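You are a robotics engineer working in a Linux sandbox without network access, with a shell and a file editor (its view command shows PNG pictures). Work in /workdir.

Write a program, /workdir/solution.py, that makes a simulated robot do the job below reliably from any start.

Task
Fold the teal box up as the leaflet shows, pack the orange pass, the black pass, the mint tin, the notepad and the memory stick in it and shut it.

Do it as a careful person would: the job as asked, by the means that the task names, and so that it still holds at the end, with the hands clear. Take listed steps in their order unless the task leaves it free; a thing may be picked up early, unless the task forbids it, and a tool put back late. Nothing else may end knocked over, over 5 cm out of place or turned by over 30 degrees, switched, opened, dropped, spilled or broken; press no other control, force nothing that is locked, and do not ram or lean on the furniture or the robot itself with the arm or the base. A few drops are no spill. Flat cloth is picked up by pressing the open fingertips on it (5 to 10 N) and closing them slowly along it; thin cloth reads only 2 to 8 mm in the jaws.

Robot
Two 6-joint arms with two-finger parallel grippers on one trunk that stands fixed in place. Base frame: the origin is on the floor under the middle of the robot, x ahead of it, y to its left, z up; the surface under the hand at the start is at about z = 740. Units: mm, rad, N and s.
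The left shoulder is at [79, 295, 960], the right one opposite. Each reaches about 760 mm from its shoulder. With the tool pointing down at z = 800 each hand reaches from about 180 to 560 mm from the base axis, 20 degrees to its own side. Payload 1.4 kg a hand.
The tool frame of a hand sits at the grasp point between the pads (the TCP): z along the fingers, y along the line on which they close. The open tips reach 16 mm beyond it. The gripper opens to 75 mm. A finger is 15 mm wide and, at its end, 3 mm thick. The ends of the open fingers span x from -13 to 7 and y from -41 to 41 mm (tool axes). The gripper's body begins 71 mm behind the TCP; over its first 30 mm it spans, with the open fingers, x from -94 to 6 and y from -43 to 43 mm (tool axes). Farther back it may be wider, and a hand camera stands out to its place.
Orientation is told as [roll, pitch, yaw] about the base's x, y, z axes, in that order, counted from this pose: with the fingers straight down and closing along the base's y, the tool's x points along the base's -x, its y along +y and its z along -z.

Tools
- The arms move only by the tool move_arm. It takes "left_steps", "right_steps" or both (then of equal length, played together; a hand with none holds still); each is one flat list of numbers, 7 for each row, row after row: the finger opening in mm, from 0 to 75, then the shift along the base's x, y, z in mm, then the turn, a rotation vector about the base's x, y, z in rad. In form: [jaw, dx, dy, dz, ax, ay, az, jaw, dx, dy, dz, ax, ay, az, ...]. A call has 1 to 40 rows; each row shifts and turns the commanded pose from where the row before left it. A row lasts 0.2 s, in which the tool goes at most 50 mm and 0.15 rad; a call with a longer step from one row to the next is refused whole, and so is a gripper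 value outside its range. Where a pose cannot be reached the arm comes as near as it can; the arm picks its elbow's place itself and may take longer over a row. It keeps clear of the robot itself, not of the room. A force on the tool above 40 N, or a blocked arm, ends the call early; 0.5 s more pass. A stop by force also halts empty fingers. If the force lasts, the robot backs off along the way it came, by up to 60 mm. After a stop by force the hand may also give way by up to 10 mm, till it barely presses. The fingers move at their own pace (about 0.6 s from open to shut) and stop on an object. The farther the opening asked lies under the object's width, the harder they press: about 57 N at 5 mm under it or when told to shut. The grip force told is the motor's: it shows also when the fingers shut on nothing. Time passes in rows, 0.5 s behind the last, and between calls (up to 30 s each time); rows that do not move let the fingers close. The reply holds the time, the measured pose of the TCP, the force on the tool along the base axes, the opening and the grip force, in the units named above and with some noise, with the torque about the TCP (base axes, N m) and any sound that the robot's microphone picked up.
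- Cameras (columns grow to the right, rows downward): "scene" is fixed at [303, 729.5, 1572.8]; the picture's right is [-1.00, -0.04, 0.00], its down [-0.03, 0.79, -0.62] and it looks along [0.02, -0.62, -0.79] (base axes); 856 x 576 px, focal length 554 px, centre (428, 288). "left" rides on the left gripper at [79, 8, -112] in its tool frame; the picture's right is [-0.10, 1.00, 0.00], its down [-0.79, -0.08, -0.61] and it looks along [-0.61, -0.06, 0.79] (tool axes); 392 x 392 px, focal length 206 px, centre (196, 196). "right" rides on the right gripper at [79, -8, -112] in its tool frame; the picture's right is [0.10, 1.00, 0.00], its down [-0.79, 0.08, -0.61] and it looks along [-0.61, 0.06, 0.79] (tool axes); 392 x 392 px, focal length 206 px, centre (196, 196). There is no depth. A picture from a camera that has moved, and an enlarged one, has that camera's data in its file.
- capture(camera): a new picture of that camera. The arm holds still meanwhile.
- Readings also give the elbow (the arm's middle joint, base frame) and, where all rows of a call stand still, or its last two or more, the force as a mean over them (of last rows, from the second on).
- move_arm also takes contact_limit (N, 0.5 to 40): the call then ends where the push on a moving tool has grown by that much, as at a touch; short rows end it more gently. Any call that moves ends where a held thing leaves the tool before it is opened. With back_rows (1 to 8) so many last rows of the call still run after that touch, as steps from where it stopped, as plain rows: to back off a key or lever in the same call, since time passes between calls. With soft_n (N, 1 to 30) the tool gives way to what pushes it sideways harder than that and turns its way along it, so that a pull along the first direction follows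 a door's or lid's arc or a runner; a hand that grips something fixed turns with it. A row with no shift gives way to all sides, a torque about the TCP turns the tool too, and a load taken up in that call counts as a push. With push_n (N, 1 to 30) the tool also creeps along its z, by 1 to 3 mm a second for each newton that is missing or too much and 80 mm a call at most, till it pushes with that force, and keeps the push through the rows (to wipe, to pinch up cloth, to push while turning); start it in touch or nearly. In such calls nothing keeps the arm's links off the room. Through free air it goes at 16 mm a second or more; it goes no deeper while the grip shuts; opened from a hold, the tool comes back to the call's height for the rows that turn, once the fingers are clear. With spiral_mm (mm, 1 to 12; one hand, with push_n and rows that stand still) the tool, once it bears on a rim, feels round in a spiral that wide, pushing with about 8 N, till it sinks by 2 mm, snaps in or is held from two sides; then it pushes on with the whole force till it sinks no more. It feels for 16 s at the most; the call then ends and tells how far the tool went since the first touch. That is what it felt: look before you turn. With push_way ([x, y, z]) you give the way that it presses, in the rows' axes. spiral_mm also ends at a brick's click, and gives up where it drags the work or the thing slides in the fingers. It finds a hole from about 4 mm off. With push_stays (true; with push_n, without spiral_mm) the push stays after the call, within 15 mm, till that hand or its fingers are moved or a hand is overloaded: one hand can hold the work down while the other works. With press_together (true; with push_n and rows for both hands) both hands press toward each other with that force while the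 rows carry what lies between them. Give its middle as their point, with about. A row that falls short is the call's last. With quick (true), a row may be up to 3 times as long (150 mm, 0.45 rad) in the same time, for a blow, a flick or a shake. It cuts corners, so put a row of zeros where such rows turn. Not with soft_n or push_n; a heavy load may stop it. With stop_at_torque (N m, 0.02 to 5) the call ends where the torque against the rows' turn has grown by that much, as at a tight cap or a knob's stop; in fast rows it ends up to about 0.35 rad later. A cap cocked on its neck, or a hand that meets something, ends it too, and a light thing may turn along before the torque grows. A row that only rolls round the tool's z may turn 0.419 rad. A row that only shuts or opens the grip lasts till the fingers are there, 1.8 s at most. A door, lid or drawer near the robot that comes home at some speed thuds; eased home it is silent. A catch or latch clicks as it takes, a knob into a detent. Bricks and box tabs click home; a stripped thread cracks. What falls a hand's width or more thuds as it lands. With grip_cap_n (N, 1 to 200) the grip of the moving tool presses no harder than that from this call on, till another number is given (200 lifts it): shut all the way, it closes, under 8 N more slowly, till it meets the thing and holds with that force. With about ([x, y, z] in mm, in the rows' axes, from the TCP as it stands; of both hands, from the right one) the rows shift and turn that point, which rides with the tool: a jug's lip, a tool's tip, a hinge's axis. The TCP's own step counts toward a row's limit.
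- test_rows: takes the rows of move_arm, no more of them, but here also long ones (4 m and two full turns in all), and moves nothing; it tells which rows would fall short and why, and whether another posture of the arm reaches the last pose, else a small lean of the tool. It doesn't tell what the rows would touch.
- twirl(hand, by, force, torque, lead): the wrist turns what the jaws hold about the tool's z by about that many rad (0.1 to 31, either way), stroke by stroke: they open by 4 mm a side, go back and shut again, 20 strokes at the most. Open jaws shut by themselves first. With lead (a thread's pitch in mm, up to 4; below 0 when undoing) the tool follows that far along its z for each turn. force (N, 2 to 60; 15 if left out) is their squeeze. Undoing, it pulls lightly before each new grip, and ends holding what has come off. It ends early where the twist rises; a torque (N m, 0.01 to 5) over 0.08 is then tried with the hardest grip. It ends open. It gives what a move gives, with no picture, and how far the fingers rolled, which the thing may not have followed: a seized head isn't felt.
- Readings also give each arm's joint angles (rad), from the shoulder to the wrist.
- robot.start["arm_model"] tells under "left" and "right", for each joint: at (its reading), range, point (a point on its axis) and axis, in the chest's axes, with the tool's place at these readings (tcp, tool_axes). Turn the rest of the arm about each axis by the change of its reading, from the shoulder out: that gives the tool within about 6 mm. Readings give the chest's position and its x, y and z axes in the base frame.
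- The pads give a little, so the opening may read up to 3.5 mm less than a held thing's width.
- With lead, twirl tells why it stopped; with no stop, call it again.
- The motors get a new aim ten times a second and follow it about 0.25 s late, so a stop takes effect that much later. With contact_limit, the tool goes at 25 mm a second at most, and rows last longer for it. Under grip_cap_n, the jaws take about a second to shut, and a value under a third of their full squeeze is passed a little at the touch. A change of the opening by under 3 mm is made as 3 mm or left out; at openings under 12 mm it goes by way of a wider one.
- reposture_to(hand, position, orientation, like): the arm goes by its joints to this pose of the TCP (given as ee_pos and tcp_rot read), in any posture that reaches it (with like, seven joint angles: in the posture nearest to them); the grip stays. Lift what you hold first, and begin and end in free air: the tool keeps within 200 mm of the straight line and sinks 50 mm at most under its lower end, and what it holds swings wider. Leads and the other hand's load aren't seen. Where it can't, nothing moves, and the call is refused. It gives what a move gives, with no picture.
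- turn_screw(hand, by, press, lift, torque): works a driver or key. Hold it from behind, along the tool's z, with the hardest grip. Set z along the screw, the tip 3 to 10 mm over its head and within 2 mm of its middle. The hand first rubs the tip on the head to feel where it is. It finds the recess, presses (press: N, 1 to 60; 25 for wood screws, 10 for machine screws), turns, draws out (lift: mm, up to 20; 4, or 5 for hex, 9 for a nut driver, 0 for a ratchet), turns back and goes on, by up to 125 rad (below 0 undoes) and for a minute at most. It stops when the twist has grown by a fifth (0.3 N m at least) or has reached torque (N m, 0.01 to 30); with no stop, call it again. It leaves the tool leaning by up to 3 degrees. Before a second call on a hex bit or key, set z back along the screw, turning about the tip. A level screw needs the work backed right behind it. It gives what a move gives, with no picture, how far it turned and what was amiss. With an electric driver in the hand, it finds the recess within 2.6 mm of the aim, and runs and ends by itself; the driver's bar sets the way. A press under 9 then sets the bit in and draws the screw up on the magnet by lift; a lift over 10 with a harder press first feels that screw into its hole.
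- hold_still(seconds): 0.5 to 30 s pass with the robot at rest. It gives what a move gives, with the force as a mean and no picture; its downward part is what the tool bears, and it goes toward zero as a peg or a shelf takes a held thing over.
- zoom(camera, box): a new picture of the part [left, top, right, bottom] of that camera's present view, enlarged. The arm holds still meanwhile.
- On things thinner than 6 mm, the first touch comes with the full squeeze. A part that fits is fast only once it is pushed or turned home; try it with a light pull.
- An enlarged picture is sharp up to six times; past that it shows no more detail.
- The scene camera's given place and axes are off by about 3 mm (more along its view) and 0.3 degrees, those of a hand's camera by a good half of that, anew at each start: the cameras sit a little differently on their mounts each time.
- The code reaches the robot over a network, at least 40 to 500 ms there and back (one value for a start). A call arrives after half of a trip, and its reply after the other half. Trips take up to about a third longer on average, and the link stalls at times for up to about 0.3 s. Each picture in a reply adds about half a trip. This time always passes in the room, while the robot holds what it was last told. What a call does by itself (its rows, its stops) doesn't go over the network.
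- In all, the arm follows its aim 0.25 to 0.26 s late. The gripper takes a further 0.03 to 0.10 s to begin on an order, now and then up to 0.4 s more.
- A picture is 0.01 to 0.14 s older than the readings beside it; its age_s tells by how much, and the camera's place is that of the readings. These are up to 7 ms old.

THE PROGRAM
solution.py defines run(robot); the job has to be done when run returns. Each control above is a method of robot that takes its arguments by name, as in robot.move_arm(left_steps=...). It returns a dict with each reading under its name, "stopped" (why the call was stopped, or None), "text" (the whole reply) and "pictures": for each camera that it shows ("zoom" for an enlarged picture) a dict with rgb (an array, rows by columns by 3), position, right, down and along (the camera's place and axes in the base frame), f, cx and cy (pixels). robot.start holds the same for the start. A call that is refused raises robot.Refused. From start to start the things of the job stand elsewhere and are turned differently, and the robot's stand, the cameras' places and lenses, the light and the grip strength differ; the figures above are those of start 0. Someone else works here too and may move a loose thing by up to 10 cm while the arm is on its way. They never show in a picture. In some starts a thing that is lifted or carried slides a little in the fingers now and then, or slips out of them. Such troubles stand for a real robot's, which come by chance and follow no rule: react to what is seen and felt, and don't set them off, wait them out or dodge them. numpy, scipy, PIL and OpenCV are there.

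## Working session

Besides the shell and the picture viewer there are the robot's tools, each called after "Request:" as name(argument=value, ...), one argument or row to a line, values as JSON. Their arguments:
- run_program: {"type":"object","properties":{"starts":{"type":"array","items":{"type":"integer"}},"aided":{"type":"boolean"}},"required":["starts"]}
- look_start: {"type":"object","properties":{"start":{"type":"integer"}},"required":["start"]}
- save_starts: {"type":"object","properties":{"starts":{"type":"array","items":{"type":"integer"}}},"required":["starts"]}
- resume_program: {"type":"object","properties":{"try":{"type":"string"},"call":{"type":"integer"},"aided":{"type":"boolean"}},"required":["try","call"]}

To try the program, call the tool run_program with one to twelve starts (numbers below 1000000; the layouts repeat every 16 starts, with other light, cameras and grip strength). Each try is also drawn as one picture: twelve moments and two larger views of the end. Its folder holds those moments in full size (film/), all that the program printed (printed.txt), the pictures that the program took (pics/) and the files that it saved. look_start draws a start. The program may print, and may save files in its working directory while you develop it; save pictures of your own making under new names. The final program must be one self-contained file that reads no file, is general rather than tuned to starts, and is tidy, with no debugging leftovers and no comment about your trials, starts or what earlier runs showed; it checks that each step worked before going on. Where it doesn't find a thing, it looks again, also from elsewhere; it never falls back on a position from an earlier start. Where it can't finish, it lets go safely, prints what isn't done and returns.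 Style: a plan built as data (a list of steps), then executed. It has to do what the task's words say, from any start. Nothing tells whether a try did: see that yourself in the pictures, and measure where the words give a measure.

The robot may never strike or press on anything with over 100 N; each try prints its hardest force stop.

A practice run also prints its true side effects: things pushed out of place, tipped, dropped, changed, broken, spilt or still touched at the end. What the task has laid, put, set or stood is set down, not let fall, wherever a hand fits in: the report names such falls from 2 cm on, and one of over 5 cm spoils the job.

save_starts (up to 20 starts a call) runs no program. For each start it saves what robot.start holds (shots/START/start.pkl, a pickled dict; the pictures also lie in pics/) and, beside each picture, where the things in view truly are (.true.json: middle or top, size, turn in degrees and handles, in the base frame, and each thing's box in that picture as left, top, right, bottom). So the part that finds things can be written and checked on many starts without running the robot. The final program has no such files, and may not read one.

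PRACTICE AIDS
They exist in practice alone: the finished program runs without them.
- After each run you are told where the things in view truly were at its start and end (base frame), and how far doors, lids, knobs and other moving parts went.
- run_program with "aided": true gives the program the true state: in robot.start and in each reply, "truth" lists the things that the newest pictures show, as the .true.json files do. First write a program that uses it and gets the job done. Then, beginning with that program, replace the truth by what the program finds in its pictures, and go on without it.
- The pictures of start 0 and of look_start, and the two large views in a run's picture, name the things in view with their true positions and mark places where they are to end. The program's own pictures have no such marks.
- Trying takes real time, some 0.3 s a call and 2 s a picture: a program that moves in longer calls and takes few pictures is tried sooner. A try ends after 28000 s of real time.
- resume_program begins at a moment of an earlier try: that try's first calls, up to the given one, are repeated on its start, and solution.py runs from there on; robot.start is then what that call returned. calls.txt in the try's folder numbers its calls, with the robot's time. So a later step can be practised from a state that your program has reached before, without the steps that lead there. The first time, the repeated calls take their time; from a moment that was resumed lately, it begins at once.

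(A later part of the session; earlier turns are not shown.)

View /tmp/b.png

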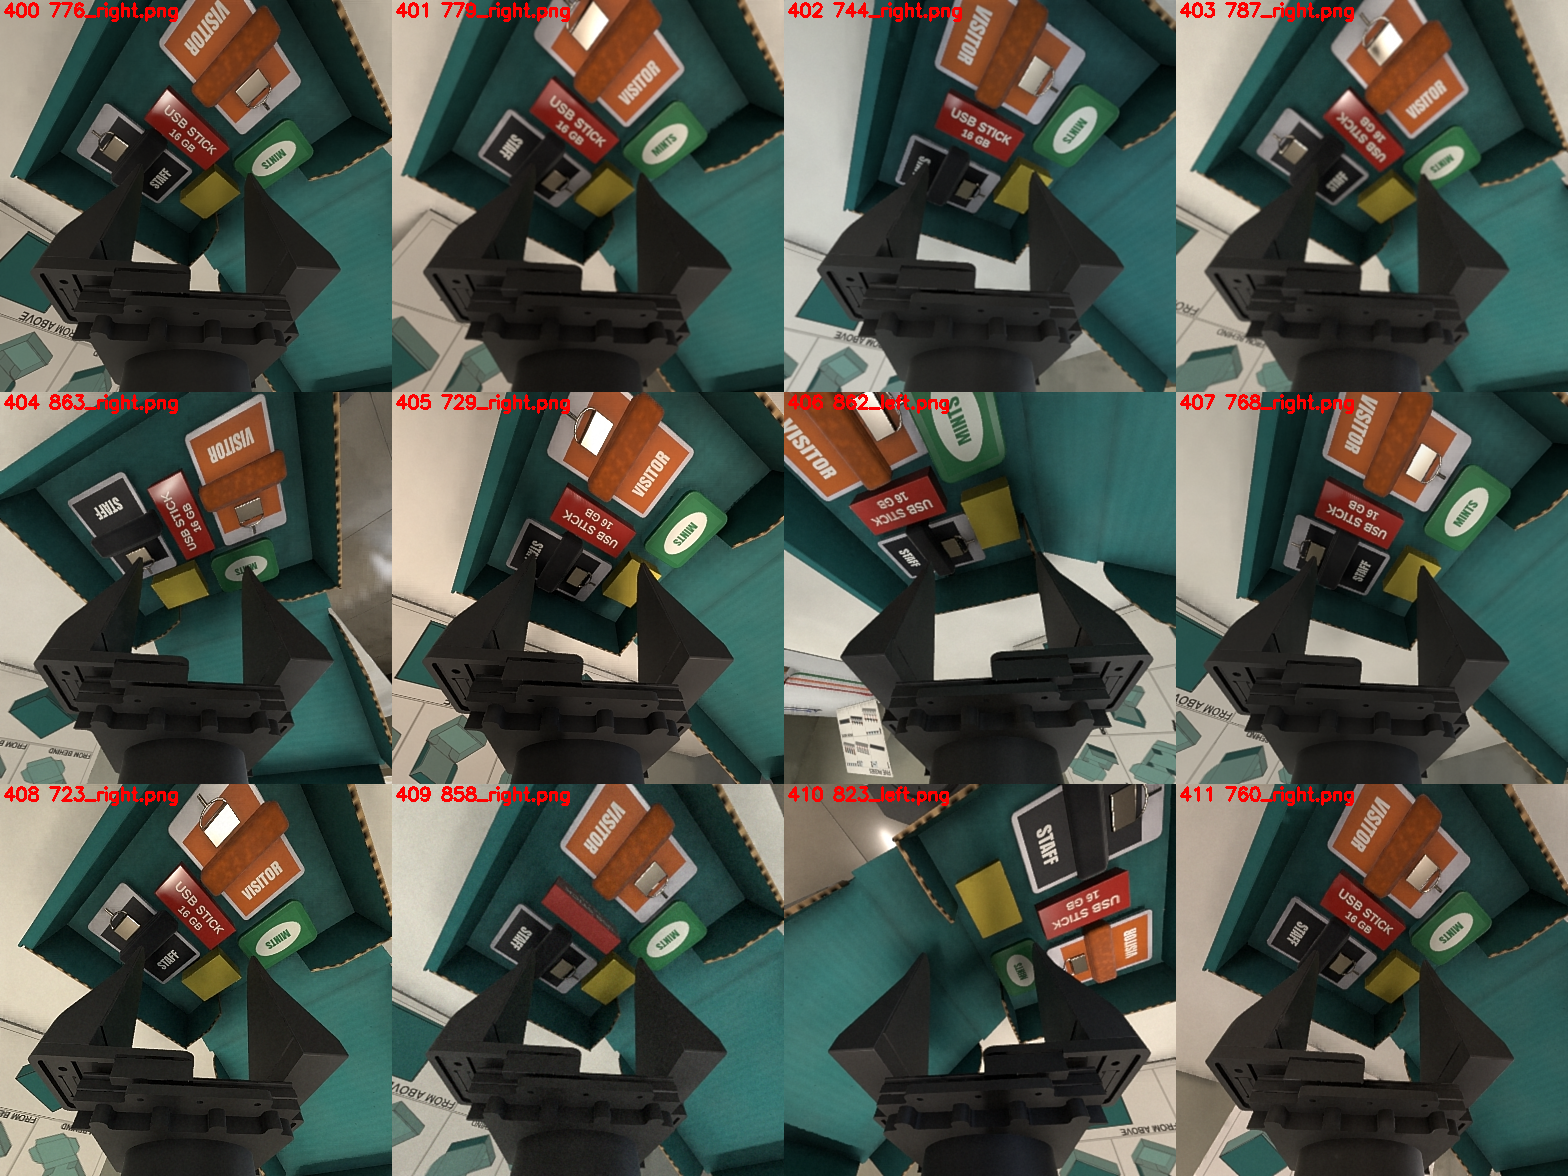

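View /tmp/a.png

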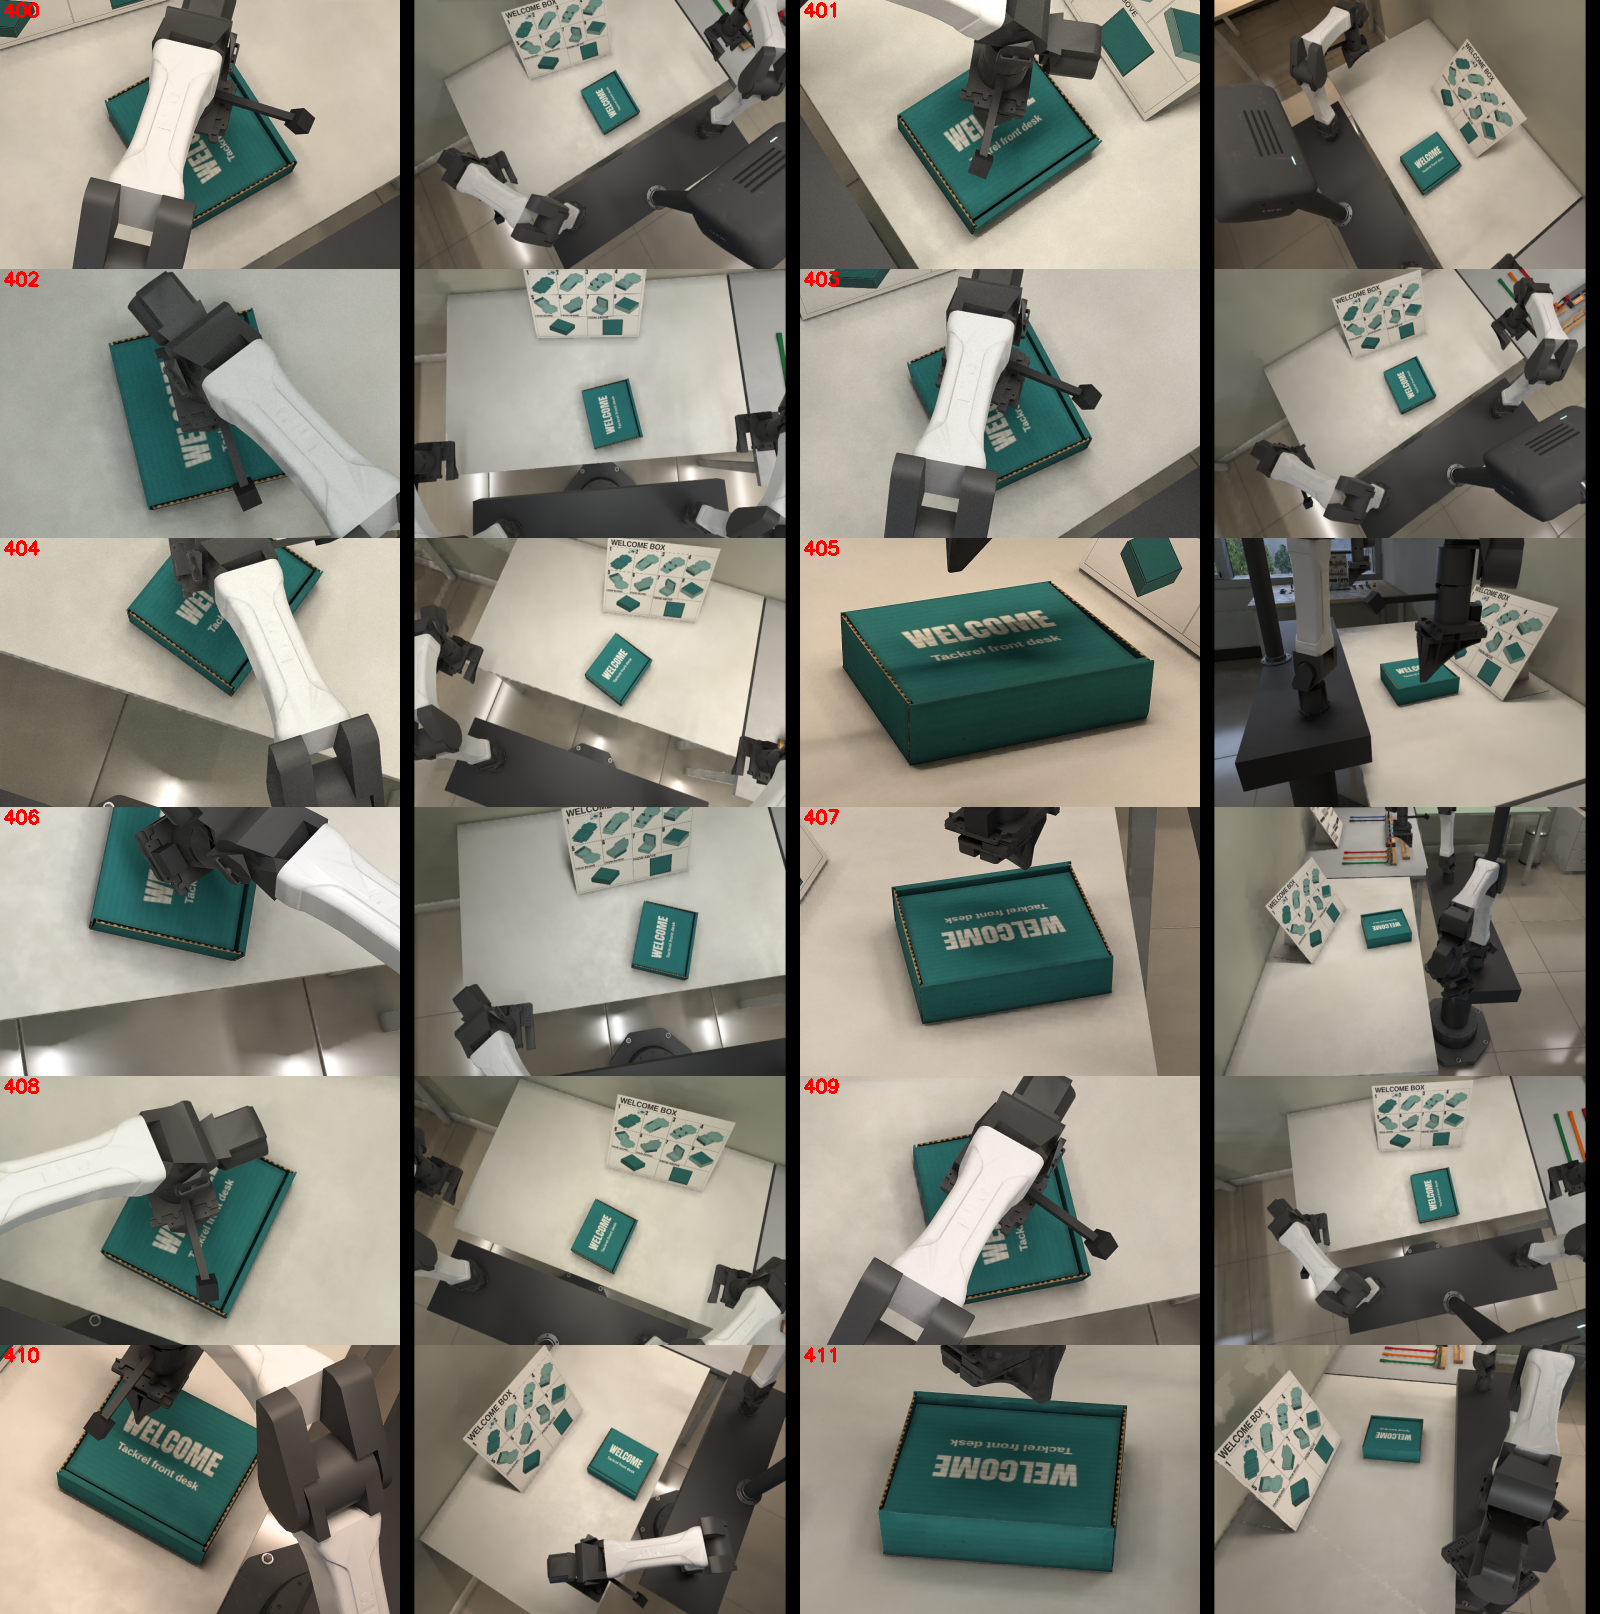

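Request:
run_program(
  starts=[412,413,414,415,420,422,428,429,430,431,436,442],
)

```text
start 412: the program ran to its end; ended at 1449 s after 731 calls; force stops 0; side effects: none; picture: runs/128_start412/film.png
truly, at the start (base frame, mm): teal box middle [425.0, -112.0, 741.0], turned -9.0 degrees; orange pass middle [271.0, -417.0, 748.0], turned 86.0 degrees; teal box inside top [425.0, -110.0, 743.0], turned -9.0 degrees; black pass middle [406.0, -477.0, 748.0], turned 1.0 degrees; mint tin middle [298.0, 270.0, 749.0], turned -152.0 degrees; notepad middle [304.0, 451.0, 749.0], turned 174.0 degrees; memory stick middle [446.0, 350.0, 749.0], turned 137.0 degrees; teal box left back ear middle [311.0, 24.0, 741.0], turned to 0.0 degrees (shut 90.0, open 0.0); teal box left lid wing middle [339.0, 139.0, 741.0], turned to 0.0 degrees (shut 90.0, open 0.0); green lanyard head middle [300.0, -789.0, 795.0], turned -90.0 degrees; teal box left side middle [293.0, -92.0, 741.0], turned to 0.0 degrees (shut 90.0, open 0.0); teal box lid middle [460.0, 117.0, 741.0], turned to 0.0 degrees (shut 90.0, open 0.0); teal box back wall middle [443.0, 5.0, 741.0], turned to -0.0 degrees (shut 90.0, open 0.0); teal box inner wall middle [398.0, -287.0, 741.0], turned to -0.0 degrees (shut 90.0, open 0.0); teal box wall top middle [402.0, -258.0, 741.0], turned to -0.0 degrees (shut 90.0, open 0.0); teal box lid flap middle [476.0, 224.0, 741.0], turned to 0.0 degrees (shut 90.0, open 0.0)
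truly, at the end (base frame, mm): teal box middle [387.0, -40.0, 741.0], turned 0.0 degrees; green lanyard head middle [300.0, -789.0, 795.0], turned -90.0 degrees; teal box wall top middle [387.0, -128.0, 795.0], turned to 90.3 degrees (shut 90.0, open 0.0); teal box front wall middle [387.0, -132.0, 768.0], turned to 89.5 degrees (shut 90.0, open 0.0); teal box inner wall middle [387.0, -125.0, 768.0], turned to 88.9 degrees (shut 90.0, open 0.0); teal box lid flap middle [387.0, -120.0, 766.0], turned to 85.5 degrees (shut 90.0, open 0.0)
truly, parts that move: teal box left back ear turns from 90 (shut) to 0 (open) degrees: 0 at the start, -76.5 to 159.7 on the way, 91.4 at the end; teal box left lid wing turns from 90 (shut) to 0 (open) degrees: 0 at the start, 0 to 153.4 on the way, 90.3 at the end; teal box left side turns from 90 (shut) to 0 (open) degrees: 0 at the start, 0 to 160.3 on the way, 90.5 at the end; teal box lid turns from 90 (shut) to 0 (open) degrees: 0 at the start, -1.6 to 94.3 on the way, 94.3 at the end; teal box back wall turns from 90 (shut) to 0 (open) degrees: -0 at the start, -0.1 to 87.9 on the way, 87.9 at the end; teal box inner wall turns from 90 (shut) to 0 (open) degrees: -0 at the start, -0 to 110 on the way, 88.9 at the end; teal box wall top turns from 90 (shut) to 0 (open) degrees: -0 at the start, -0 to 105.8 on the way, 90.3 at the end; teal box lid flap turns from 90 (shut) to 0 (open) degrees: 0 at the start, 0 to 131.1 on the way, 85.5 at the end

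start 413: the program ran to its end; ended at 1589 s after 734 calls; force stops 0; side effects: none; picture: runs/128_start413/film.png
truly, at the start (base frame, mm): teal box middle [382.0, -137.0, 741.0], turned 31.0 degrees; orange pass middle [371.0, -456.0, 748.0], turned -34.0 degrees; teal box inside top [381.0, -136.0, 743.0], turned 31.0 degrees; black pass middle [572.0, -341.0, 748.0], turned 129.0 degrees; mint tin middle [492.0, 338.0, 749.0], turned -11.0 degrees; notepad middle [458.0, 226.0, 749.0], turned -91.0 degrees; memory stick middle [537.0, 448.0, 749.0], turned -5.0 degrees; teal box left side middle [268.0, -205.0, 741.0], turned to 0.0 degrees (shut 90.0, open 0.0); teal box left front ear middle [328.0, -306.0, 741.0], turned to -0.0 degrees (shut 90.0, open 0.0); teal box front wall middle [443.0, -239.0, 741.0], turned to -0.0 degrees (shut 90.0, open 0.0); teal box wall top middle [458.0, -264.0, 741.0], turned to -0.0 degrees (shut 90.0, open 0.0); teal box left back ear middle [208.0, -104.0, 741.0], turned to 0.0 degrees (shut 90.0, open 0.0); teal box inner wall middle [473.0, -289.0, 741.0], turned to -0.0 degrees (shut 90.0, open 0.0); teal box back wall middle [322.0, -35.0, 741.0], turned to -0.0 degrees (shut 90.0, open 0.0); teal box right side middle [497.0, -69.0, 741.0], turned to 0.0 degrees (shut 90.0, open 0.0); teal box right front ear middle [557.0, -170.0, 741.0], turned to -0.0 degrees (shut 90.0, open 0.0)
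truly, at the end (base frame, mm): teal box middle [352.0, -84.0, 741.0], turned 8.0 degrees; teal box inside top [351.0, -82.0, 743.0], turned 8.0 degrees; teal box wall top middle [364.0, -172.0, 795.0], turned to 90.4 degrees (shut 90.0, open 0.0); teal box front wall middle [364.0, -175.0, 768.0], turned to 89.5 degrees (shut 90.0, open 0.0); green lanyard head middle [300.0, -789.0, 795.0], turned -90.0 degrees; teal box inner wall middle [363.0, -168.0, 768.0], turned to 88.8 degrees (shut 90.0, open 0.0); teal box lid flap middle [363.0, -163.0, 766.0], turned to 85.6 degrees (shut 90.0, open 0.0); teal box left side middle [246.0, -98.0, 768.0], turned to 90.5 degrees (shut 90.0, open 0.0); teal box left lid wing middle [252.0, -93.0, 770.0], turned to 95.5 degrees (shut 90.0, open 0.0); teal box lid middle [351.0, -77.0, 791.0], turned to 94.3 degrees (shut 90.0, open 0.0)
truly, parts that move: teal box left side turns from 90 (shut) to 0 (open) degrees: 0 at the start, 0 to 159.8 on the way, 90.5 at the end; teal box left front ear turns from 90 (shut) to 0 (open) degrees: -0 at the start, -73.7 to 142.5 on the way, 89.6 at the end; teal box front wall turns from 90 (shut) to 0 (open) degrees: -0 at the start, -0.1 to 90.6 on the way, 89.5 at the end; teal box wall top turns from 90 (shut) to 0 (open) degrees: -0 at the start, -0 to 100 on the way, 90.4 at the end; teal box left back ear turns from 90 (shut) to 0 (open) degrees: 0 at the start, -74.7 to 155.6 on the way, 91.8 at the end; teal box inner wall turns from 90 (shut) to 0 (open) degrees: -0 at the start, -2.7 to 110.1 on the way, 88.8 at the end; teal box back wall turns from 90 (shut) to 0 (open) degrees: -0 at the start, -0.1 to 88 on the way, 87.9 at the end; teal box right side turns from 90 (shut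) to 0 (open) degrees: 0 at the start, 0 to 160.1 on the way, 90.5 at the end

start 414: the program ran to its end; ended at 1696 s after 909 calls; force stops 0; side effects: none; picture: runs/128_start414/film.png
truly, at the start (base frame, mm): teal box middle [454.0, 42.0, 741.0], turned -10.0 degrees; orange pass middle [347.0, -234.0, 748.0], turned 11.0 degrees; teal box inside top [454.0, 44.0, 743.0], turned -10.0 degrees; black pass middle [705.0, -250.0, 748.0], turned 34.0 degrees; mint tin middle [535.0, 450.0, 749.0], turned -5.0 degrees; notepad middle [545.0, 578.0, 749.0], turned 167.0 degrees; memory stick middle [340.0, 483.0, 749.0], turned -162.0 degrees; teal box left front ear middle [303.0, -51.0, 741.0], turned to -0.0 degrees (shut 90.0, open 0.0); teal box left lid wing middle [374.0, 295.0, 741.0], turned to 0.0 degrees (shut 90.0, open 0.0); teal box left side middle [323.0, 65.0, 741.0], turned to 0.0 degrees (shut 90.0, open 0.0); teal box left back ear middle [343.0, 181.0, 741.0], turned to 0.0 degrees (shut 90.0, open 0.0); teal box lid middle [494.0, 270.0, 741.0], turned to 0.0 degrees (shut 90.0, open 0.0); teal box front wall middle [434.0, -74.0, 741.0], turned to -0.0 degrees (shut 90.0, open 0.0); teal box wall top middle [428.0, -104.0, 741.0], turned to -0.0 degrees (shut 90.0, open 0.0); teal box inner wall middle [423.0, -133.0, 741.0], turned to -0.0 degrees (shut 90.0, open 0.0); teal box lid flap middle [513.0, 377.0, 741.0], turned to 0.0 degrees (shut 90.0, open 0.0)
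truly, at the end (base frame, mm): teal box middle [400.0, 39.0, 742.0], turned -16.0 degrees; orange pass middle [347.0, -234.0, 748.0], turned 11.0 degrees; black pass middle [561.0, -297.0, 748.0], turned 33.0 degrees; mint tin middle [392.0, 635.0, 749.0], turned 28.0 degrees; notepad middle [443.0, 566.0, 749.0], turned 173.0 degrees; memory stick middle [340.0, 483.0, 749.0], turned -162.0 degrees; teal box left lid wing middle [349.0, 299.0, 742.0], turned to 0.0 degrees (shut 90.0, open 0.0); teal box left back ear middle [351.0, 143.0, 768.0], turned to 94.6 degrees (shut 90.0, open 0.0); teal box lid middle [466.0, 261.0, 741.0], turned to 0.0 degrees (shut 90.0, open 0.0); teal box lid flap middle [496.0, 365.0, 742.0], turned to 0.1 degrees (shut 90.0, open 0.0); teal box back wall middle [434.0, 153.0, 741.0], turned to -0.0 degrees (shut 90.0, open 0.0); teal box left side middle [299.0, 69.0, 768.0], turned to 90.6 degrees (shut 90.0, open 0.0); teal box right lid wing middle [562.0, 236.0, 762.0], turned to 96.2 degrees (shut 90.0, open 0.0); teal box right back ear middle [498.0, 98.0, 768.0], turned to 98.8 degrees (shut 90.0, open 0.0); green lanyard head middle [350.0, -689.0, 795.0], turned -90.0 degrees; pass sleeve middle [250.0, -761.0, 784.0], turned -90.0 degrees
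truly, parts that move: teal box left front ear turns from 90 (shut) to 0 (open) degrees: -0 at the start, -77.2 to 141.7 on the way, 89.6 at the end; teal box left lid wing turns from 90 (shut) to 0 (open) degrees: 0 at the start, 0 to 0.2 on the way, 0 at the end; teal box left side turns from 90 (shut) to 0 (open) degrees: 0 at the start, 0 to 160.5 on the way, 90.6 at the end; teal box left back ear turns from 90 (shut) to 0 (open) degrees: 0 at the start, -77.1 to 159.3 on the way, 94.6 at the end; teal box lid turns from 90 (shut) to 0 (open) degrees: 0 at the start, 0 to 0 on the way, 0 at the end; teal box front wall turns from 90 (shut) to 0 (open) degrees: -0 at the start, -0.1 to 90.6 on the way, 89.5 at the end; teal box wall top turns from 90 (shut) to 0 (open) degrees: -0 at the start, -0 to 98 on the way, 90.4 at the end; teal box inner wall turns from 90 (shut) to 0 (open) degrees: -0 at the start, -4.3 to 110.2 on the way, 88.9 at the end
Not done: Fold left lid wing, Fold lid flap, Fold right lid wing, Fold left lid wing, RaiseBack back wall, StandBack back wall, Pack orange pass, Pack black pass, Pack mint tin, Pack notepad, Pack memory stick, Pack orange pass, Pack black pass, Pack mint tin, Pack notepad, Pack memory stick, Shut lid, PressHome lid, Shut lid; the left lid wing doesn't stay as it should.

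start 415: the program ran to its end; ended at 1537 s after 711 calls; force stops 0; side effects: none; picture: runs/128_start415/film.png
truly, at the start (base frame, mm): teal box middle [404.0, -71.0, 741.0], turned -7.0 degrees; orange pass middle [318.0, -452.0, 748.0], turned -157.0 degrees; teal box inside top [404.0, -69.0, 743.0], turned -7.0 degrees; black pass middle [483.0, -365.0, 748.0], turned -114.0 degrees; mint tin middle [320.0, 340.0, 749.0], turned 106.0 degrees; notepad middle [356.0, 465.0, 749.0], turned 93.0 degrees; memory stick middle [400.0, 377.0, 749.0], turned -58.0 degrees; teal box left lid wing middle [312.0, 178.0, 741.0], turned to 0.0 degrees (shut 90.0, open 0.0); teal box left back ear middle [287.0, 63.0, 741.0], turned to 0.0 degrees (shut 90.0, open 0.0); teal box lid middle [433.0, 159.0, 741.0], turned to 0.0 degrees (shut 90.0, open 0.0); teal box back wall middle [419.0, 47.0, 741.0], turned to -0.0 degrees (shut 90.0, open 0.0); teal box left side middle [271.0, -53.0, 741.0], turned to 0.0 degrees (shut 90.0, open 0.0); teal box lid flap middle [448.0, 266.0, 741.0], turned to 0.0 degrees (shut 90.0, open 0.0); teal box right lid wing middle [556.0, 146.0, 741.0], turned to 0.0 degrees (shut 90.0, open 0.0); teal box inner wall middle [381.0, -247.0, 741.0], turned to -0.0 degrees (shut 90.0, open 0.0); teal box right back ear middle [551.0, 29.0, 741.0], turned to 0.0 degrees (shut 90.0, open 0.0)
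truly, at the end (base frame, mm): teal box middle [352.0, -73.0, 741.0], turned 1.0 degrees; green lanyard head middle [300.0, -789.0, 795.0], turned -90.0 degrees; teal box wall top middle [353.0, -162.0, 795.0], turned to 89.6 degrees (shut 90.0, open 0.0); teal box left front ear middle [276.0, -163.0, 768.0], turned to 89.6 degrees (shut 90.0, open 0.0); teal box front wall middle [353.0, -165.0, 768.0], turned to 89.5 degrees (shut 90.0, open 0.0); teal box inner wall middle [353.0, -158.0, 769.0], turned to 89.6 degrees (shut 90.0, open 0.0); teal box lid flap middle [353.0, -153.0, 766.0], turned to 85.7 degrees (shut 90.0, open 0.0); pass sleeve middle [200.0, -861.0, 784.0], turned -90.0 degrees
truly, parts that move: teal box left lid wing turns from 90 (shut) to 0 (open) degrees: 0 at the start, 0 to 156.4 on the way, 90.1 at the end; teal box left back ear turns from 90 (shut) to 0 (open) degrees: 0 at the start, -76.7 to 157.1 on the way, 92.6 at the end; teal box lid turns from 90 (shut) to 0 (open) degrees: 0 at the start, -2.2 to 94.1 on the way, 94.1 at the end; teal box back wall turns from 90 (shut) to 0 (open) degrees: -0 at the start, -0.1 to 88.1 on the way, 88 at the end; teal box left side turns from 90 (shut) to 0 (open) degrees: 0 at the start, 0 to 160.4 on the way, 90.4 at the end; teal box lid flap turns from 90 (shut) to 0 (open) degrees: 0 at the start, 0 to 129.5 on the way, 85.7 at the end; teal box right lid wing turns from 90 (shut) to 0 (open) degrees: 0 at the start, 0 to 159.2 on the way, 94.8 at the end; teal box inner wall turns from 90 (shut) to 0 (open) degrees: -0 at the start, -2.5 to 110.8 on the way, 89.6 at the end

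start 420: the program ran to its end; ended at 1697 s after 821 calls; force stops 0; side effects: none; picture: runs/128_start420/film.png
truly, at the start (base frame, mm): teal box middle [522.0, -85.0, 741.0], turned 32.0 degrees; orange pass middle [418.0, -334.0, 748.0], turned 51.0 degrees; teal box inside top [521.0, -84.0, 743.0], turned 32.0 degrees; black pass middle [631.0, -383.0, 748.0], turned 0.0 degrees; mint tin middle [536.0, 287.0, 749.0], turned -44.0 degrees; notepad middle [651.0, 494.0, 749.0], turned -43.0 degrees; memory stick middle [446.0, 491.0, 749.0], turned 15.0 degrees; teal box left front ear middle [470.0, -255.0, 741.0], turned to -0.0 degrees (shut 90.0, open 0.0); teal box left side middle [408.0, -155.0, 741.0], turned to 0.0 degrees (shut 90.0, open 0.0); green lanyard head middle [450.0, -739.0, 795.0], turned -90.0 degrees; teal box lid flap middle [344.0, 204.0, 741.0], turned to 0.0 degrees (shut 90.0, open 0.0); pass sleeve middle [350.0, -811.0, 784.0], turned -90.0 degrees; teal box left back ear middle [347.0, -55.0, 741.0], turned to 0.0 degrees (shut 90.0, open 0.0); teal box inner wall middle [615.0, -236.0, 741.0], turned to -0.0 degrees (shut 90.0, open 0.0); teal box wall top middle [599.0, -211.0, 741.0], turned to -0.0 degrees (shut 90.0, open 0.0); teal box front wall middle [584.0, -186.0, 741.0], turned to -0.0 degrees (shut 90.0, open 0.0)
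truly, at the end (base frame, mm): teal box middle [513.0, -32.0, 741.0], turned -20.0 degrees; green lanyard head middle [450.0, -739.0, 795.0], turned -90.0 degrees; pass sleeve middle [350.0, -811.0, 784.0], turned -90.0 degrees
truly, parts that move: teal box left front ear turns from 90 (shut) to 0 (open) degrees: -0 at the start, -76.6 to 143 on the way, 89.6 at the end; teal box left side turns from 90 (shut) to 0 (open) degrees: 0 at the start, 0 to 160.3 on the way, 90.3 at the end; teal box lid flap turns from 90 (shut) to 0 (open) degrees: 0 at the start, 0 to 136.2 on the way, 85.4 at the end; teal box left back ear turns from 90 (shut) to 0 (open) degrees: 0 at the start, -76.5 to 150.2 on the way, 89.6 at the end; teal box inner wall turns from 90 (shut) to 0 (open) degrees: -0 at the start, -1.3 to 110.8 on the way, 96.1 at the end; teal box wall top turns from 90 (shut) to 0 (open) degrees: -0 at the start, -0 to 98.3 on the way, 83 at the end; teal box front wall turns from 90 (shut) to 0 (open) degrees: -0 at the start, -0.1 to 90.6 on the way, 89.5 at the end; teal box right lid wing turns from 90 (shut) to 0 (open) degrees: 0 at the start, 0 to 153.6 on the way, 91.4 at the end

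start 422: the program ran to its end; ended at 1874 s after 883 calls; force stops 0; side effects: none; picture: runs/128_start422/film.png
truly, at the start (base frame, mm): teal box middle [509.0, 59.0, 741.0], turned 13.0 degrees; orange pass middle [446.0, -266.0, 748.0], turned 48.0 degrees; teal box inside top [508.0, 60.0, 743.0], turned 13.0 degrees; black pass middle [682.0, -235.0, 748.0], turned -95.0 degrees; mint tin middle [541.0, 587.0, 749.0], turned -12.0 degrees; notepad middle [449.0, 536.0, 749.0], turned -7.0 degrees; memory stick middle [704.0, 374.0, 749.0], turned 113.0 degrees; teal box left side middle [379.0, 28.0, 741.0], turned to 0.0 degrees (shut 90.0, open 0.0); teal box left front ear middle [406.0, -86.0, 741.0], turned to -0.0 degrees (shut 90.0, open 0.0); teal box left back ear middle [352.0, 143.0, 741.0], turned to 0.0 degrees (shut 90.0, open 0.0); teal box lid flap middle [431.0, 389.0, 741.0], turned to 0.0 degrees (shut 90.0, open 0.0); teal box front wall middle [535.0, -57.0, 741.0], turned to -0.0 degrees (shut 90.0, open 0.0); teal box wall top middle [542.0, -86.0, 741.0], turned to -0.0 degrees (shut 90.0, open 0.0); teal box inner wall middle [549.0, -114.0, 741.0], turned to -0.0 degrees (shut 90.0, open 0.0); teal box left lid wing middle [336.0, 259.0, 741.0], turned to 0.0 degrees (shut 90.0, open 0.0); teal box back wall middle [482.0, 174.0, 741.0], turned to -0.0 degrees (shut 90.0, open 0.0)
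truly, at the end (base frame, mm): green lanyard head middle [450.0, -689.0, 795.0], turned -90.0 degrees; pass sleeve middle [350.0, -761.0, 784.0], turned -90.0 degrees; long lanyard rest middle [441.0, -765.0, 765.0], turned -90.0 degrees
truly, parts that move: teal box left side turns from 90 (shut) to 0 (open) degrees: 0 at the start, 0 to 160.9 on the way, 90.5 at the end; teal box left front ear turns from 90 (shut) to 0 (open) degrees: -0 at the start, -78.3 to 142.1 on the way, 89.6 at the end; teal box left back ear turns from 90 (shut) to 0 (open) degrees: 0 at the start, -78.2 to 156.2 on the way, 89.8 at the end; teal box lid flap turns from 90 (shut) to 0 (open) degrees: 0 at the start, 0 to 129.9 on the way, 85.4 at the end; teal box front wall turns from 90 (shut) to 0 (open) degrees: -0 at the start, -0.1 to 90.6 on the way, 89.5 at the end; teal box wall top turns from 90 (shut) to 0 (open) degrees: -0 at the start, -0 to 105.1 on the way, 89.6 at the end; teal box inner wall turns from 90 (shut) to 0 (open) degrees: -0 at the start, -0.5 to 109.2 on the way, 89.6 at the end; teal box left lid wing turns from 90 (shut) to 0 (open) degrees: 0 at the start, 0 to 151 on the way, 89.6 at the end

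start 428: the program ran to its end; ended at 1453 s after 721 calls; force stops 0; side effects: none; picture: runs/128_start428/film.png
truly, at the start (base frame, mm): teal box middle [425.0, -112.0, 741.0], turned -9.0 degrees; orange pass middle [271.0, -417.0, 748.0], turned 86.0 degrees; teal box inside top [425.0, -110.0, 743.0], turned -9.0 degrees; black pass middle [406.0, -477.0, 748.0], turned 1.0 degrees; mint tin middle [298.0, 270.0, 749.0], turned -152.0 degrees; notepad middle [304.0, 451.0, 749.0], turned 174.0 degrees; memory stick middle [446.0, 350.0, 749.0], turned 137.0 degrees; teal box left lid wing middle [339.0, 139.0, 741.0], turned to 0.0 degrees (shut 90.0, open 0.0); teal box left back ear middle [311.0, 24.0, 741.0], turned to 0.0 degrees (shut 90.0, open 0.0); teal box lid middle [460.0, 117.0, 741.0], turned to 0.0 degrees (shut 90.0, open 0.0); teal box back wall middle [443.0, 5.0, 741.0], turned to -0.0 degrees (shut 90.0, open 0.0); teal box lid flap middle [476.0, 224.0, 741.0], turned to 0.0 degrees (shut 90.0, open 0.0); teal box left side middle [293.0, -92.0, 741.0], turned to 0.0 degrees (shut 90.0, open 0.0); teal box inner wall middle [398.0, -287.0, 741.0], turned to -0.0 degrees (shut 90.0, open 0.0); teal box right lid wing middle [582.0, 101.0, 741.0], turned to 0.0 degrees (shut 90.0, open 0.0); teal box wall top middle [402.0, -258.0, 741.0], turned to -0.0 degrees (shut 90.0, open 0.0)
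truly, at the end (base frame, mm): teal box middle [387.0, -49.0, 741.0], turned 1.0 degrees; green lanyard head middle [300.0, -789.0, 795.0], turned -90.0 degrees; teal box wall top middle [388.0, -137.0, 795.0], turned to 90.3 degrees (shut 90.0, open 0.0); teal box front wall middle [388.0, -141.0, 768.0], turned to 89.5 degrees (shut 90.0, open 0.0); teal box inner wall middle [388.0, -134.0, 768.0], turned to 88.9 degrees (shut 90.0, open 0.0); teal box lid flap middle [388.0, -129.0, 766.0], turned to 85.8 degrees (shut 90.0, open 0.0); pass sleeve middle [200.0, -861.0, 784.0], turned -90.0 degrees
truly, parts that move: teal box left lid wing turns from 90 (shut) to 0 (open) degrees: 0 at the start, 0 to 156.6 on the way, 90.4 at the end; teal box left back ear turns from 90 (shut) to 0 (open) degrees: 0 at the start, -75.7 to 152.7 on the way, 90.5 at the end; teal box lid turns from 90 (shut) to 0 (open) degrees: 0 at the start, -1.7 to 94.2 on the way, 94.1 at the end; teal box back wall turns from 90 (shut) to 0 (open) degrees: -0 at the start, -0.1 to 88.1 on the way, 88 at the end; teal box lid flap turns from 90 (shut) to 0 (open) degrees: 0 at the start, 0 to 135.7 on the way, 85.8 at the end; teal box left side turns from 90 (shut) to 0 (open) degrees: 0 at the start, 0 to 160.1 on the way, 90.5 at the end; teal box inner wall turns from 90 (shut) to 0 (open) degrees: -0 at the start, -0 to 102.5 on the way, 88.9 at the end; teal box right lid wing turns from 90 (shut) to 0 (open) degrees: 0 at the start, 0 to 156.5 on the way, 93.1 at the end

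start 429: the program ran to its end; ended at 1613 s after 764 calls; force stops 1, the hardest at 40 N; side effects: none; picture: runs/128_start429/film.png
truly, at the start (base frame, mm): teal box middle [382.0, -137.0, 741.0], turned 31.0 degrees; orange pass middle [371.0, -456.0, 748.0], turned -34.0 degrees; teal box inside top [381.0, -136.0, 743.0], turned 31.0 degrees; black pass middle [572.0, -341.0, 748.0], turned 129.0 degrees; mint tin middle [492.0, 338.0, 749.0], turned -11.0 degrees; notepad middle [458.0, 226.0, 749.0], turned -91.0 degrees; memory stick middle [537.0, 448.0, 749.0], turned -5.0 degrees; teal box left side middle [268.0, -205.0, 741.0], turned to 0.0 degrees (shut 90.0, open 0.0); teal box left back ear middle [208.0, -104.0, 741.0], turned to 0.0 degrees (shut 90.0, open 0.0); teal box back wall middle [322.0, -35.0, 741.0], turned to -0.0 degrees (shut 90.0, open 0.0); teal box left front ear middle [328.0, -306.0, 741.0], turned to -0.0 degrees (shut 90.0, open 0.0); teal box front wall middle [443.0, -239.0, 741.0], turned to -0.0 degrees (shut 90.0, open 0.0); teal box wall top middle [458.0, -264.0, 741.0], turned to -0.0 degrees (shut 90.0, open 0.0); teal box left lid wing middle [157.0, 2.0, 741.0], turned to 0.0 degrees (shut 90.0, open 0.0); teal box lid middle [264.0, 62.0, 741.0], turned to -0.0 degrees (shut 90.0, open 0.0); teal box right side middle [497.0, -69.0, 741.0], turned to 0.0 degrees (shut 90.0, open 0.0)
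truly, at the end (base frame, mm): green lanyard head middle [300.0, -789.0, 795.0], turned -90.0 degrees; teal box wall top middle [365.0, -152.0, 795.0], turned to 90.4 degrees (shut 90.0, open 0.0); teal box front wall middle [365.0, -156.0, 768.0], turned to 89.5 degrees (shut 90.0, open 0.0); teal box inner wall middle [365.0, -148.0, 768.0], turned to 88.9 degrees (shut 90.0, open 0.0); teal box lid flap middle [365.0, -144.0, 766.0], turned to 85.7 degrees (shut 90.0, open 0.0); pass sleeve middle [200.0, -861.0, 784.0], turned -90.0 degrees
truly, parts that move: teal box left side turns from 90 (shut) to 0 (open) degrees: 0 at the start, 0 to 159.7 on the way, 90.5 at the end; teal box left back ear turns from 90 (shut) to 0 (open) degrees: 0 at the start, -74.7 to 156 on the way, 92.5 at the end; teal box back wall turns from 90 (shut) to 0 (open) degrees: -0 at the start, -0.1 to 88.1 on the way, 88 at the end; teal box left front ear turns from 90 (shut) to 0 (open) degrees: -0 at the start, -72.2 to 140.5 on the way, 89.6 at the end; teal box front wall turns from 90 (shut) to 0 (open) degrees: -0 at the start, -0.1 to 90.6 on the way, 89.5 at the end; teal box wall top turns from 90 (shut) to 0 (open) degrees: -0 at the start, -0 to 100.9 on the way, 90.4 at the end; teal box left lid wing turns from 90 (shut) to 0 (open) degrees: 0 at the start, 0 to 158.3 on the way, 90.3 at the end; teal box lid turns from 90 (shut) to 0 (open) degrees: -0 at the start, -1.6 to 94.1 on the way, 94.1 at the end

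start 430: the program ran to its end; ended at 1546 s after 734 calls; force stops 0; side effects: none; picture: runs/128_start430/film.png
truly, at the start (base frame, mm): teal box middle [454.0, 42.0, 741.0], turned -10.0 degrees; orange pass middle [347.0, -234.0, 748.0], turned 11.0 degrees; teal box inside top [454.0, 44.0, 743.0], turned -10.0 degrees; black pass middle [705.0, -250.0, 748.0], turned 34.0 degrees; mint tin middle [535.0, 450.0, 749.0], turned -5.0 degrees; notepad middle [545.0, 578.0, 749.0], turned 167.0 degrees; memory stick middle [340.0, 483.0, 749.0], turned -162.0 degrees; teal box left front ear middle [303.0, -51.0, 741.0], turned to -0.0 degrees (shut 90.0, open 0.0); teal box left side middle [323.0, 65.0, 741.0], turned to 0.0 degrees (shut 90.0, open 0.0); teal box left back ear middle [343.0, 181.0, 741.0], turned to 0.0 degrees (shut 90.0, open 0.0); teal box left lid wing middle [374.0, 295.0, 741.0], turned to 0.0 degrees (shut 90.0, open 0.0); teal box front wall middle [434.0, -74.0, 741.0], turned to -0.0 degrees (shut 90.0, open 0.0); teal box wall top middle [428.0, -104.0, 741.0], turned to -0.0 degrees (shut 90.0, open 0.0); teal box inner wall middle [423.0, -133.0, 741.0], turned to -0.0 degrees (shut 90.0, open 0.0); teal box back wall middle [474.0, 159.0, 741.0], turned to -0.0 degrees (shut 90.0, open 0.0); teal box lid middle [494.0, 270.0, 741.0], turned to 0.0 degrees (shut 90.0, open 0.0)
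truly, at the end (base frame, mm): green lanyard head middle [350.0, -689.0, 795.0], turned -90.0 degrees; pass sleeve middle [250.0, -761.0, 784.0], turned -90.0 degrees; long lanyard rest middle [341.0, -765.0, 765.0], turned -90.0 degrees
truly, parts that move: teal box left front ear turns from 90 (shut) to 0 (open) degrees: -0 at the start, -78.9 to 143 on the way, 89.6 at the end; teal box left side turns from 90 (shut) to 0 (open) degrees: 0 at the start, 0 to 161.2 on the way, 90.5 at the end; teal box left back ear turns from 90 (shut) to 0 (open) degrees: 0 at the start, -78.9 to 153.8 on the way, 89.9 at the end; teal box left lid wing turns from 90 (shut) to 0 (open) degrees: 0 at the start, 0 to 158.9 on the way, 90.5 at the end; teal box front wall turns from 90 (shut) to 0 (open) degrees: -0 at the start, -0.1 to 90.6 on the way, 89.5 at the end; teal box wall top turns from 90 (shut) to 0 (open) degrees: -0 at the start, -0 to 98.2 on the way, 90.3 at the end; teal box inner wall turns from 90 (shut) to 0 (open) degrees: -0 at the start, -0 to 110.7 on the way, 88.9 at the end; teal box back wall turns from 90 (shut) to 0 (open) degrees: -0 at the start, -0.1 to 87.9 on the way, 87.8 at the end

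start 431: the program ran to its end; ended at 1325 s after 674 calls; force stops 0; side effects: none; picture: runs/128_start431/film.png
truly, at the start (base frame, mm): teal box middle [404.0, -71.0, 741.0], turned -7.0 degrees; orange pass middle [318.0, -452.0, 748.0], turned -157.0 degrees; teal box inside top [404.0, -69.0, 743.0], turned -7.0 degrees; black pass middle [483.0, -365.0, 748.0], turned -114.0 degrees; mint tin middle [320.0, 340.0, 749.0], turned 106.0 degrees; notepad middle [356.0, 465.0, 749.0], turned 93.0 degrees; memory stick middle [400.0, 377.0, 749.0], turned -58.0 degrees; teal box left lid wing middle [312.0, 178.0, 741.0], turned to 0.0 degrees (shut 90.0, open 0.0); teal box left front ear middle [256.0, -170.0, 741.0], turned to -0.0 degrees (shut 90.0, open 0.0); teal box left back ear middle [287.0, 63.0, 741.0], turned to 0.0 degrees (shut 90.0, open 0.0); teal box left side middle [271.0, -53.0, 741.0], turned to 0.0 degrees (shut 90.0, open 0.0); teal box front wall middle [388.0, -188.0, 741.0], turned to -0.0 degrees (shut 90.0, open 0.0); teal box wall top middle [384.0, -218.0, 741.0], turned to -0.0 degrees (shut 90.0, open 0.0); teal box inner wall middle [381.0, -247.0, 741.0], turned to -0.0 degrees (shut 90.0, open 0.0); teal box lid middle [433.0, 159.0, 741.0], turned to 0.0 degrees (shut 90.0, open 0.0); teal box back wall middle [419.0, 47.0, 741.0], turned to -0.0 degrees (shut 90.0, open 0.0)
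truly, at the end (base frame, mm): teal box middle [360.0, -62.0, 741.0], turned -1.0 degrees; green lanyard head middle [300.0, -789.0, 795.0], turned -90.0 degrees; teal box wall top middle [359.0, -151.0, 795.0], turned to 90.1 degrees (shut 90.0, open 0.0); teal box front wall middle [359.0, -154.0, 768.0], turned to 89.5 degrees (shut 90.0, open 0.0); teal box inner wall middle [359.0, -147.0, 768.0], turned to 89.1 degrees (shut 90.0, open 0.0); teal box lid flap middle [359.0, -142.0, 766.0], turned to 85.6 degrees (shut 90.0, open 0.0)
truly, parts that move: teal box left lid wing turns from 90 (shut) to 0 (open) degrees: 0 at the start, 0 to 160 on the way, 91.5 at the end; teal box left front ear turns from 90 (shut) to 0 (open) degrees: -0 at the start, -76.7 to 139.9 on the way, 89.6 at the end; teal box left back ear turns from 90 (shut) to 0 (open) degrees: 0 at the start, -76.6 to 156.1 on the way, 91.9 at the end; teal box left side turns from 90 (shut) to 0 (open) degrees: 0 at the start, 0 to 160.4 on the way, 90.6 at the end; teal box front wall turns from 90 (shut) to 0 (open) degrees: -0 at the start, -0.1 to 90.5 on the way, 89.5 at the end; teal box wall top turns from 90 (shut) to 0 (open) degrees: -0 at the start, -0 to 98.8 on the way, 90.1 at the end; teal box inner wall turns from 90 (shut) to 0 (open) degrees: -0 at the start, -2.8 to 110.6 on the way, 89.1 at the end; teal box lid turns from 90 (shut) to 0 (open) degrees: 0 at the start, -1.6 to 94.2 on the way, 94.2 at the end

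start 436: the program ran to its end; ended at 2400 s after 1092 calls; force stops 1, the hardest at 40 N; side effects: none; picture: runs/128_start436/film.png
truly, at the start (base frame, mm): teal box middle [522.0, -85.0, 741.0], turned 32.0 degrees; orange pass middle [418.0, -334.0, 748.0], turned 51.0 degrees; teal box inside top [521.0, -84.0, 743.0], turned 32.0 degrees; black pass middle [631.0, -383.0, 748.0], turned 0.0 degrees; mint tin middle [536.0, 287.0, 749.0], turned -44.0 degrees; notepad middle [651.0, 494.0, 749.0], turned -43.0 degrees; memory stick middle [446.0, 491.0, 749.0], turned 15.0 degrees; teal box left back ear middle [347.0, -55.0, 741.0], turned to 0.0 degrees (shut 90.0, open 0.0); teal box left side middle [408.0, -155.0, 741.0], turned to 0.0 degrees (shut 90.0, open 0.0); teal box left lid wing middle [294.0, 51.0, 741.0], turned to 0.0 degrees (shut 90.0, open 0.0); teal box left front ear middle [470.0, -255.0, 741.0], turned to -0.0 degrees (shut 90.0, open 0.0); teal box back wall middle [460.0, 16.0, 741.0], turned to -0.0 degrees (shut 90.0, open 0.0); teal box lid middle [401.0, 112.0, 741.0], turned to -0.0 degrees (shut 90.0, open 0.0); teal box front wall middle [584.0, -186.0, 741.0], turned to -0.0 degrees (shut 90.0, open 0.0); teal box wall top middle [599.0, -211.0, 741.0], turned to -0.0 degrees (shut 90.0, open 0.0); teal box inner wall middle [615.0, -236.0, 741.0], turned to -0.0 degrees (shut 90.0, open 0.0)
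truly, at the end (base frame, mm): teal box middle [438.0, -149.0, 741.0], turned -6.0 degrees; orange pass middle [378.0, -150.0, 751.0], turned -10.0 degrees; teal box inside top [438.0, -147.0, 743.0], turned -6.0 degrees; black pass middle [495.0, -162.0, 751.0], turned -8.0 degrees; mint tin middle [407.0, -83.0, 752.0], turned -6.0 degrees; notepad middle [482.0, -89.0, 752.0], turned 172.0 degrees; memory stick middle [434.0, -149.0, 752.0], turned -96.0 degrees; teal box lid flap middle [457.0, 40.0, 946.0], turned to 79.2 degrees (shut 90.0, open 0.0); teal box left lid wing middle [352.0, 13.0, 868.0], turned to 91.0 degrees (shut 90.0, open 0.0); teal box lid middle [455.0, 19.0, 856.0], turned to 19.3 degrees (shut 90.0, open 0.0); teal box right lid wing middle [556.0, -9.0, 868.0], turned to 86.0 degrees (shut 90.0, open 0.0); teal box left back ear middle [370.0, -53.0, 768.0], turned to 90.1 degrees (shut 90.0, open 0.0); teal box back wall middle [449.0, -39.0, 760.0], turned to 44.0 degrees (shut 90.0, open 0.0); teal box left side middle [332.0, -138.0, 768.0], turned to 90.4 degrees (shut 90.0, open 0.0); teal box right back ear middle [523.0, -71.0, 767.0], turned to 93.5 degrees (shut 90.0, open 0.0); teal box wall top middle [428.0, -237.0, 794.0], turned to 94.5 degrees (shut 90.0, open 0.0)
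truly, parts that move: teal box left back ear turns from 90 (shut) to 0 (open) degrees: 0 at the start, -76.2 to 156.1 on the way, 90.1 at the end; teal box left side turns from 90 (shut) to 0 (open) degrees: 0 at the start, 0 to 160.2 on the way, 90.4 at the end; teal box left lid wing turns from 90 (shut) to 0 (open) degrees: 0 at the start, 0 to 166.4 on the way, 91 at the end; teal box left front ear turns from 90 (shut) to 0 (open) degrees: -0 at the start, -76.2 to 139.4 on the way, 89.6 at the end; teal box back wall turns from 90 (shut) to 0 (open) degrees: -0 at the start, -0.1 to 90.6 on the way, 44 at the end; teal box lid turns from 90 (shut) to 0 (open) degrees: -0 at the start, -1.6 to 39.5 on the way, 19.3 at the end; teal box front wall turns from 90 (shut) to 0 (open) degrees: -0 at the start, -0.1 to 90.5 on the way, 89.5 at the end; teal box wall top turns from 90 (shut) to 0 (open) degrees: -0 at the start, -0 to 97.4 on the way, 94.5 at the end
Not done: Shut lid, PressHome lid, Shut lid; the lid doesn't stay as it should.

start 442: the program ran to its end; ended at 1617 s after 764 calls; force stops 1, the hardest at 40 N; side effects: none; picture: runs/128_start442/film.png
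truly, at the start (base frame, mm): teal box middle [425.0, 141.0, 741.0], turned 143.0 degrees; orange pass middle [414.0, -241.0, 748.0], turned -172.0 degrees; teal box inside top [424.0, 139.0, 743.0], turned 143.0 degrees; black pass middle [616.0, -221.0, 748.0], turned -101.0 degrees; mint tin middle [332.0, 510.0, 749.0], turned -69.0 degrees; notepad middle [540.0, 431.0, 749.0], turned -12.0 degrees; memory stick middle [427.0, 521.0, 749.0], turned 106.0 degrees; teal box lid middle [285.0, -43.0, 741.0], turned to -0.0 degrees (shut 90.0, open 0.0); teal box right front ear middle [391.0, 315.0, 741.0], turned to 0.0 degrees (shut 90.0, open 0.0); teal box right lid wing middle [185.0, 29.0, 741.0], turned to 0.0 degrees (shut 90.0, open 0.0); teal box lid flap middle [219.0, -129.0, 741.0], turned to 0.0 degrees (shut 90.0, open 0.0); teal box back wall middle [354.0, 47.0, 741.0], turned to -0.0 degrees (shut 90.0, open 0.0); teal box right side middle [319.0, 222.0, 741.0], turned to 0.0 degrees (shut 90.0, open 0.0); teal box left lid wing middle [381.0, -120.0, 741.0], turned to 0.0 degrees (shut 90.0, open 0.0); teal box front wall middle [497.0, 235.0, 741.0], turned to -0.0 degrees (shut 90.0, open 0.0); teal box wall top middle [515.0, 259.0, 741.0], turned to -0.0 degrees (shut 90.0, open 0.0)
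truly, at the end (base frame, mm): teal box inside top [396.0, 84.0, 743.0], turned 178.0 degrees; green lanyard head middle [350.0, -689.0, 795.0], turned -90.0 degrees; pass sleeve middle [250.0, -761.0, 784.0], turned -90.0 degrees; teal box wall top middle [399.0, 174.0, 794.0], turned to 93.2 degrees (shut 90.0, open 0.0); long lanyard rest middle [341.0, -765.0, 765.0], turned -90.0 degrees; teal box front wall middle [399.0, 178.0, 768.0], turned to 89.5 degrees (shut 90.0, open 0.0); teal box inner wall middle [399.0, 171.0, 768.0], turned to 86.0 degrees (shut 90.0, open 0.0); teal box lid flap middle [399.0, 166.0, 766.0], turned to 85.5 degrees (shut 90.0, open 0.0); teal box right side middle [290.0, 90.0, 768.0], turned to 90.0 degrees (shut 90.0, open 0.0); teal box right lid wing middle [295.0, 85.0, 770.0], turned to 92.4 degrees (shut 90.0, open 0.0)
truly, parts that move: teal box lid turns from 90 (shut) to 0 (open) degrees: -0 at the start, -2 to 94.4 on the way, 94.3 at the end; teal box right front ear turns from 90 (shut) to 0 (open) degrees: 0 at the start, -74.7 to 135.1 on the way, 89.6 at the end; teal box right lid wing turns from 90 (shut) to 0 (open) degrees: 0 at the start, 0 to 155.4 on the way, 92.4 at the end; teal box lid flap turns from 90 (shut) to 0 (open) degrees: 0 at the start, 0 to 138 on the way, 85.5 at the end; teal box back wall turns from 90 (shut) to 0 (open) degrees: -0 at the start, -0.1 to 87.8 on the way, 87.8 at the end; teal box right side turns from 90 (shut) to 0 (open) degrees: 0 at the start, 0 to 160 on the way, 90 at the end; teal box left lid wing turns from 90 (shut) to 0 (open) degrees: 0 at the start, 0 to 159.6 on the way, 90.8 at the end; teal box front wall turns from 90 (shut) to 0 (open) degrees: -0 at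 the start, -0.1 to 90.6 on the way, 89.5 at the end
```

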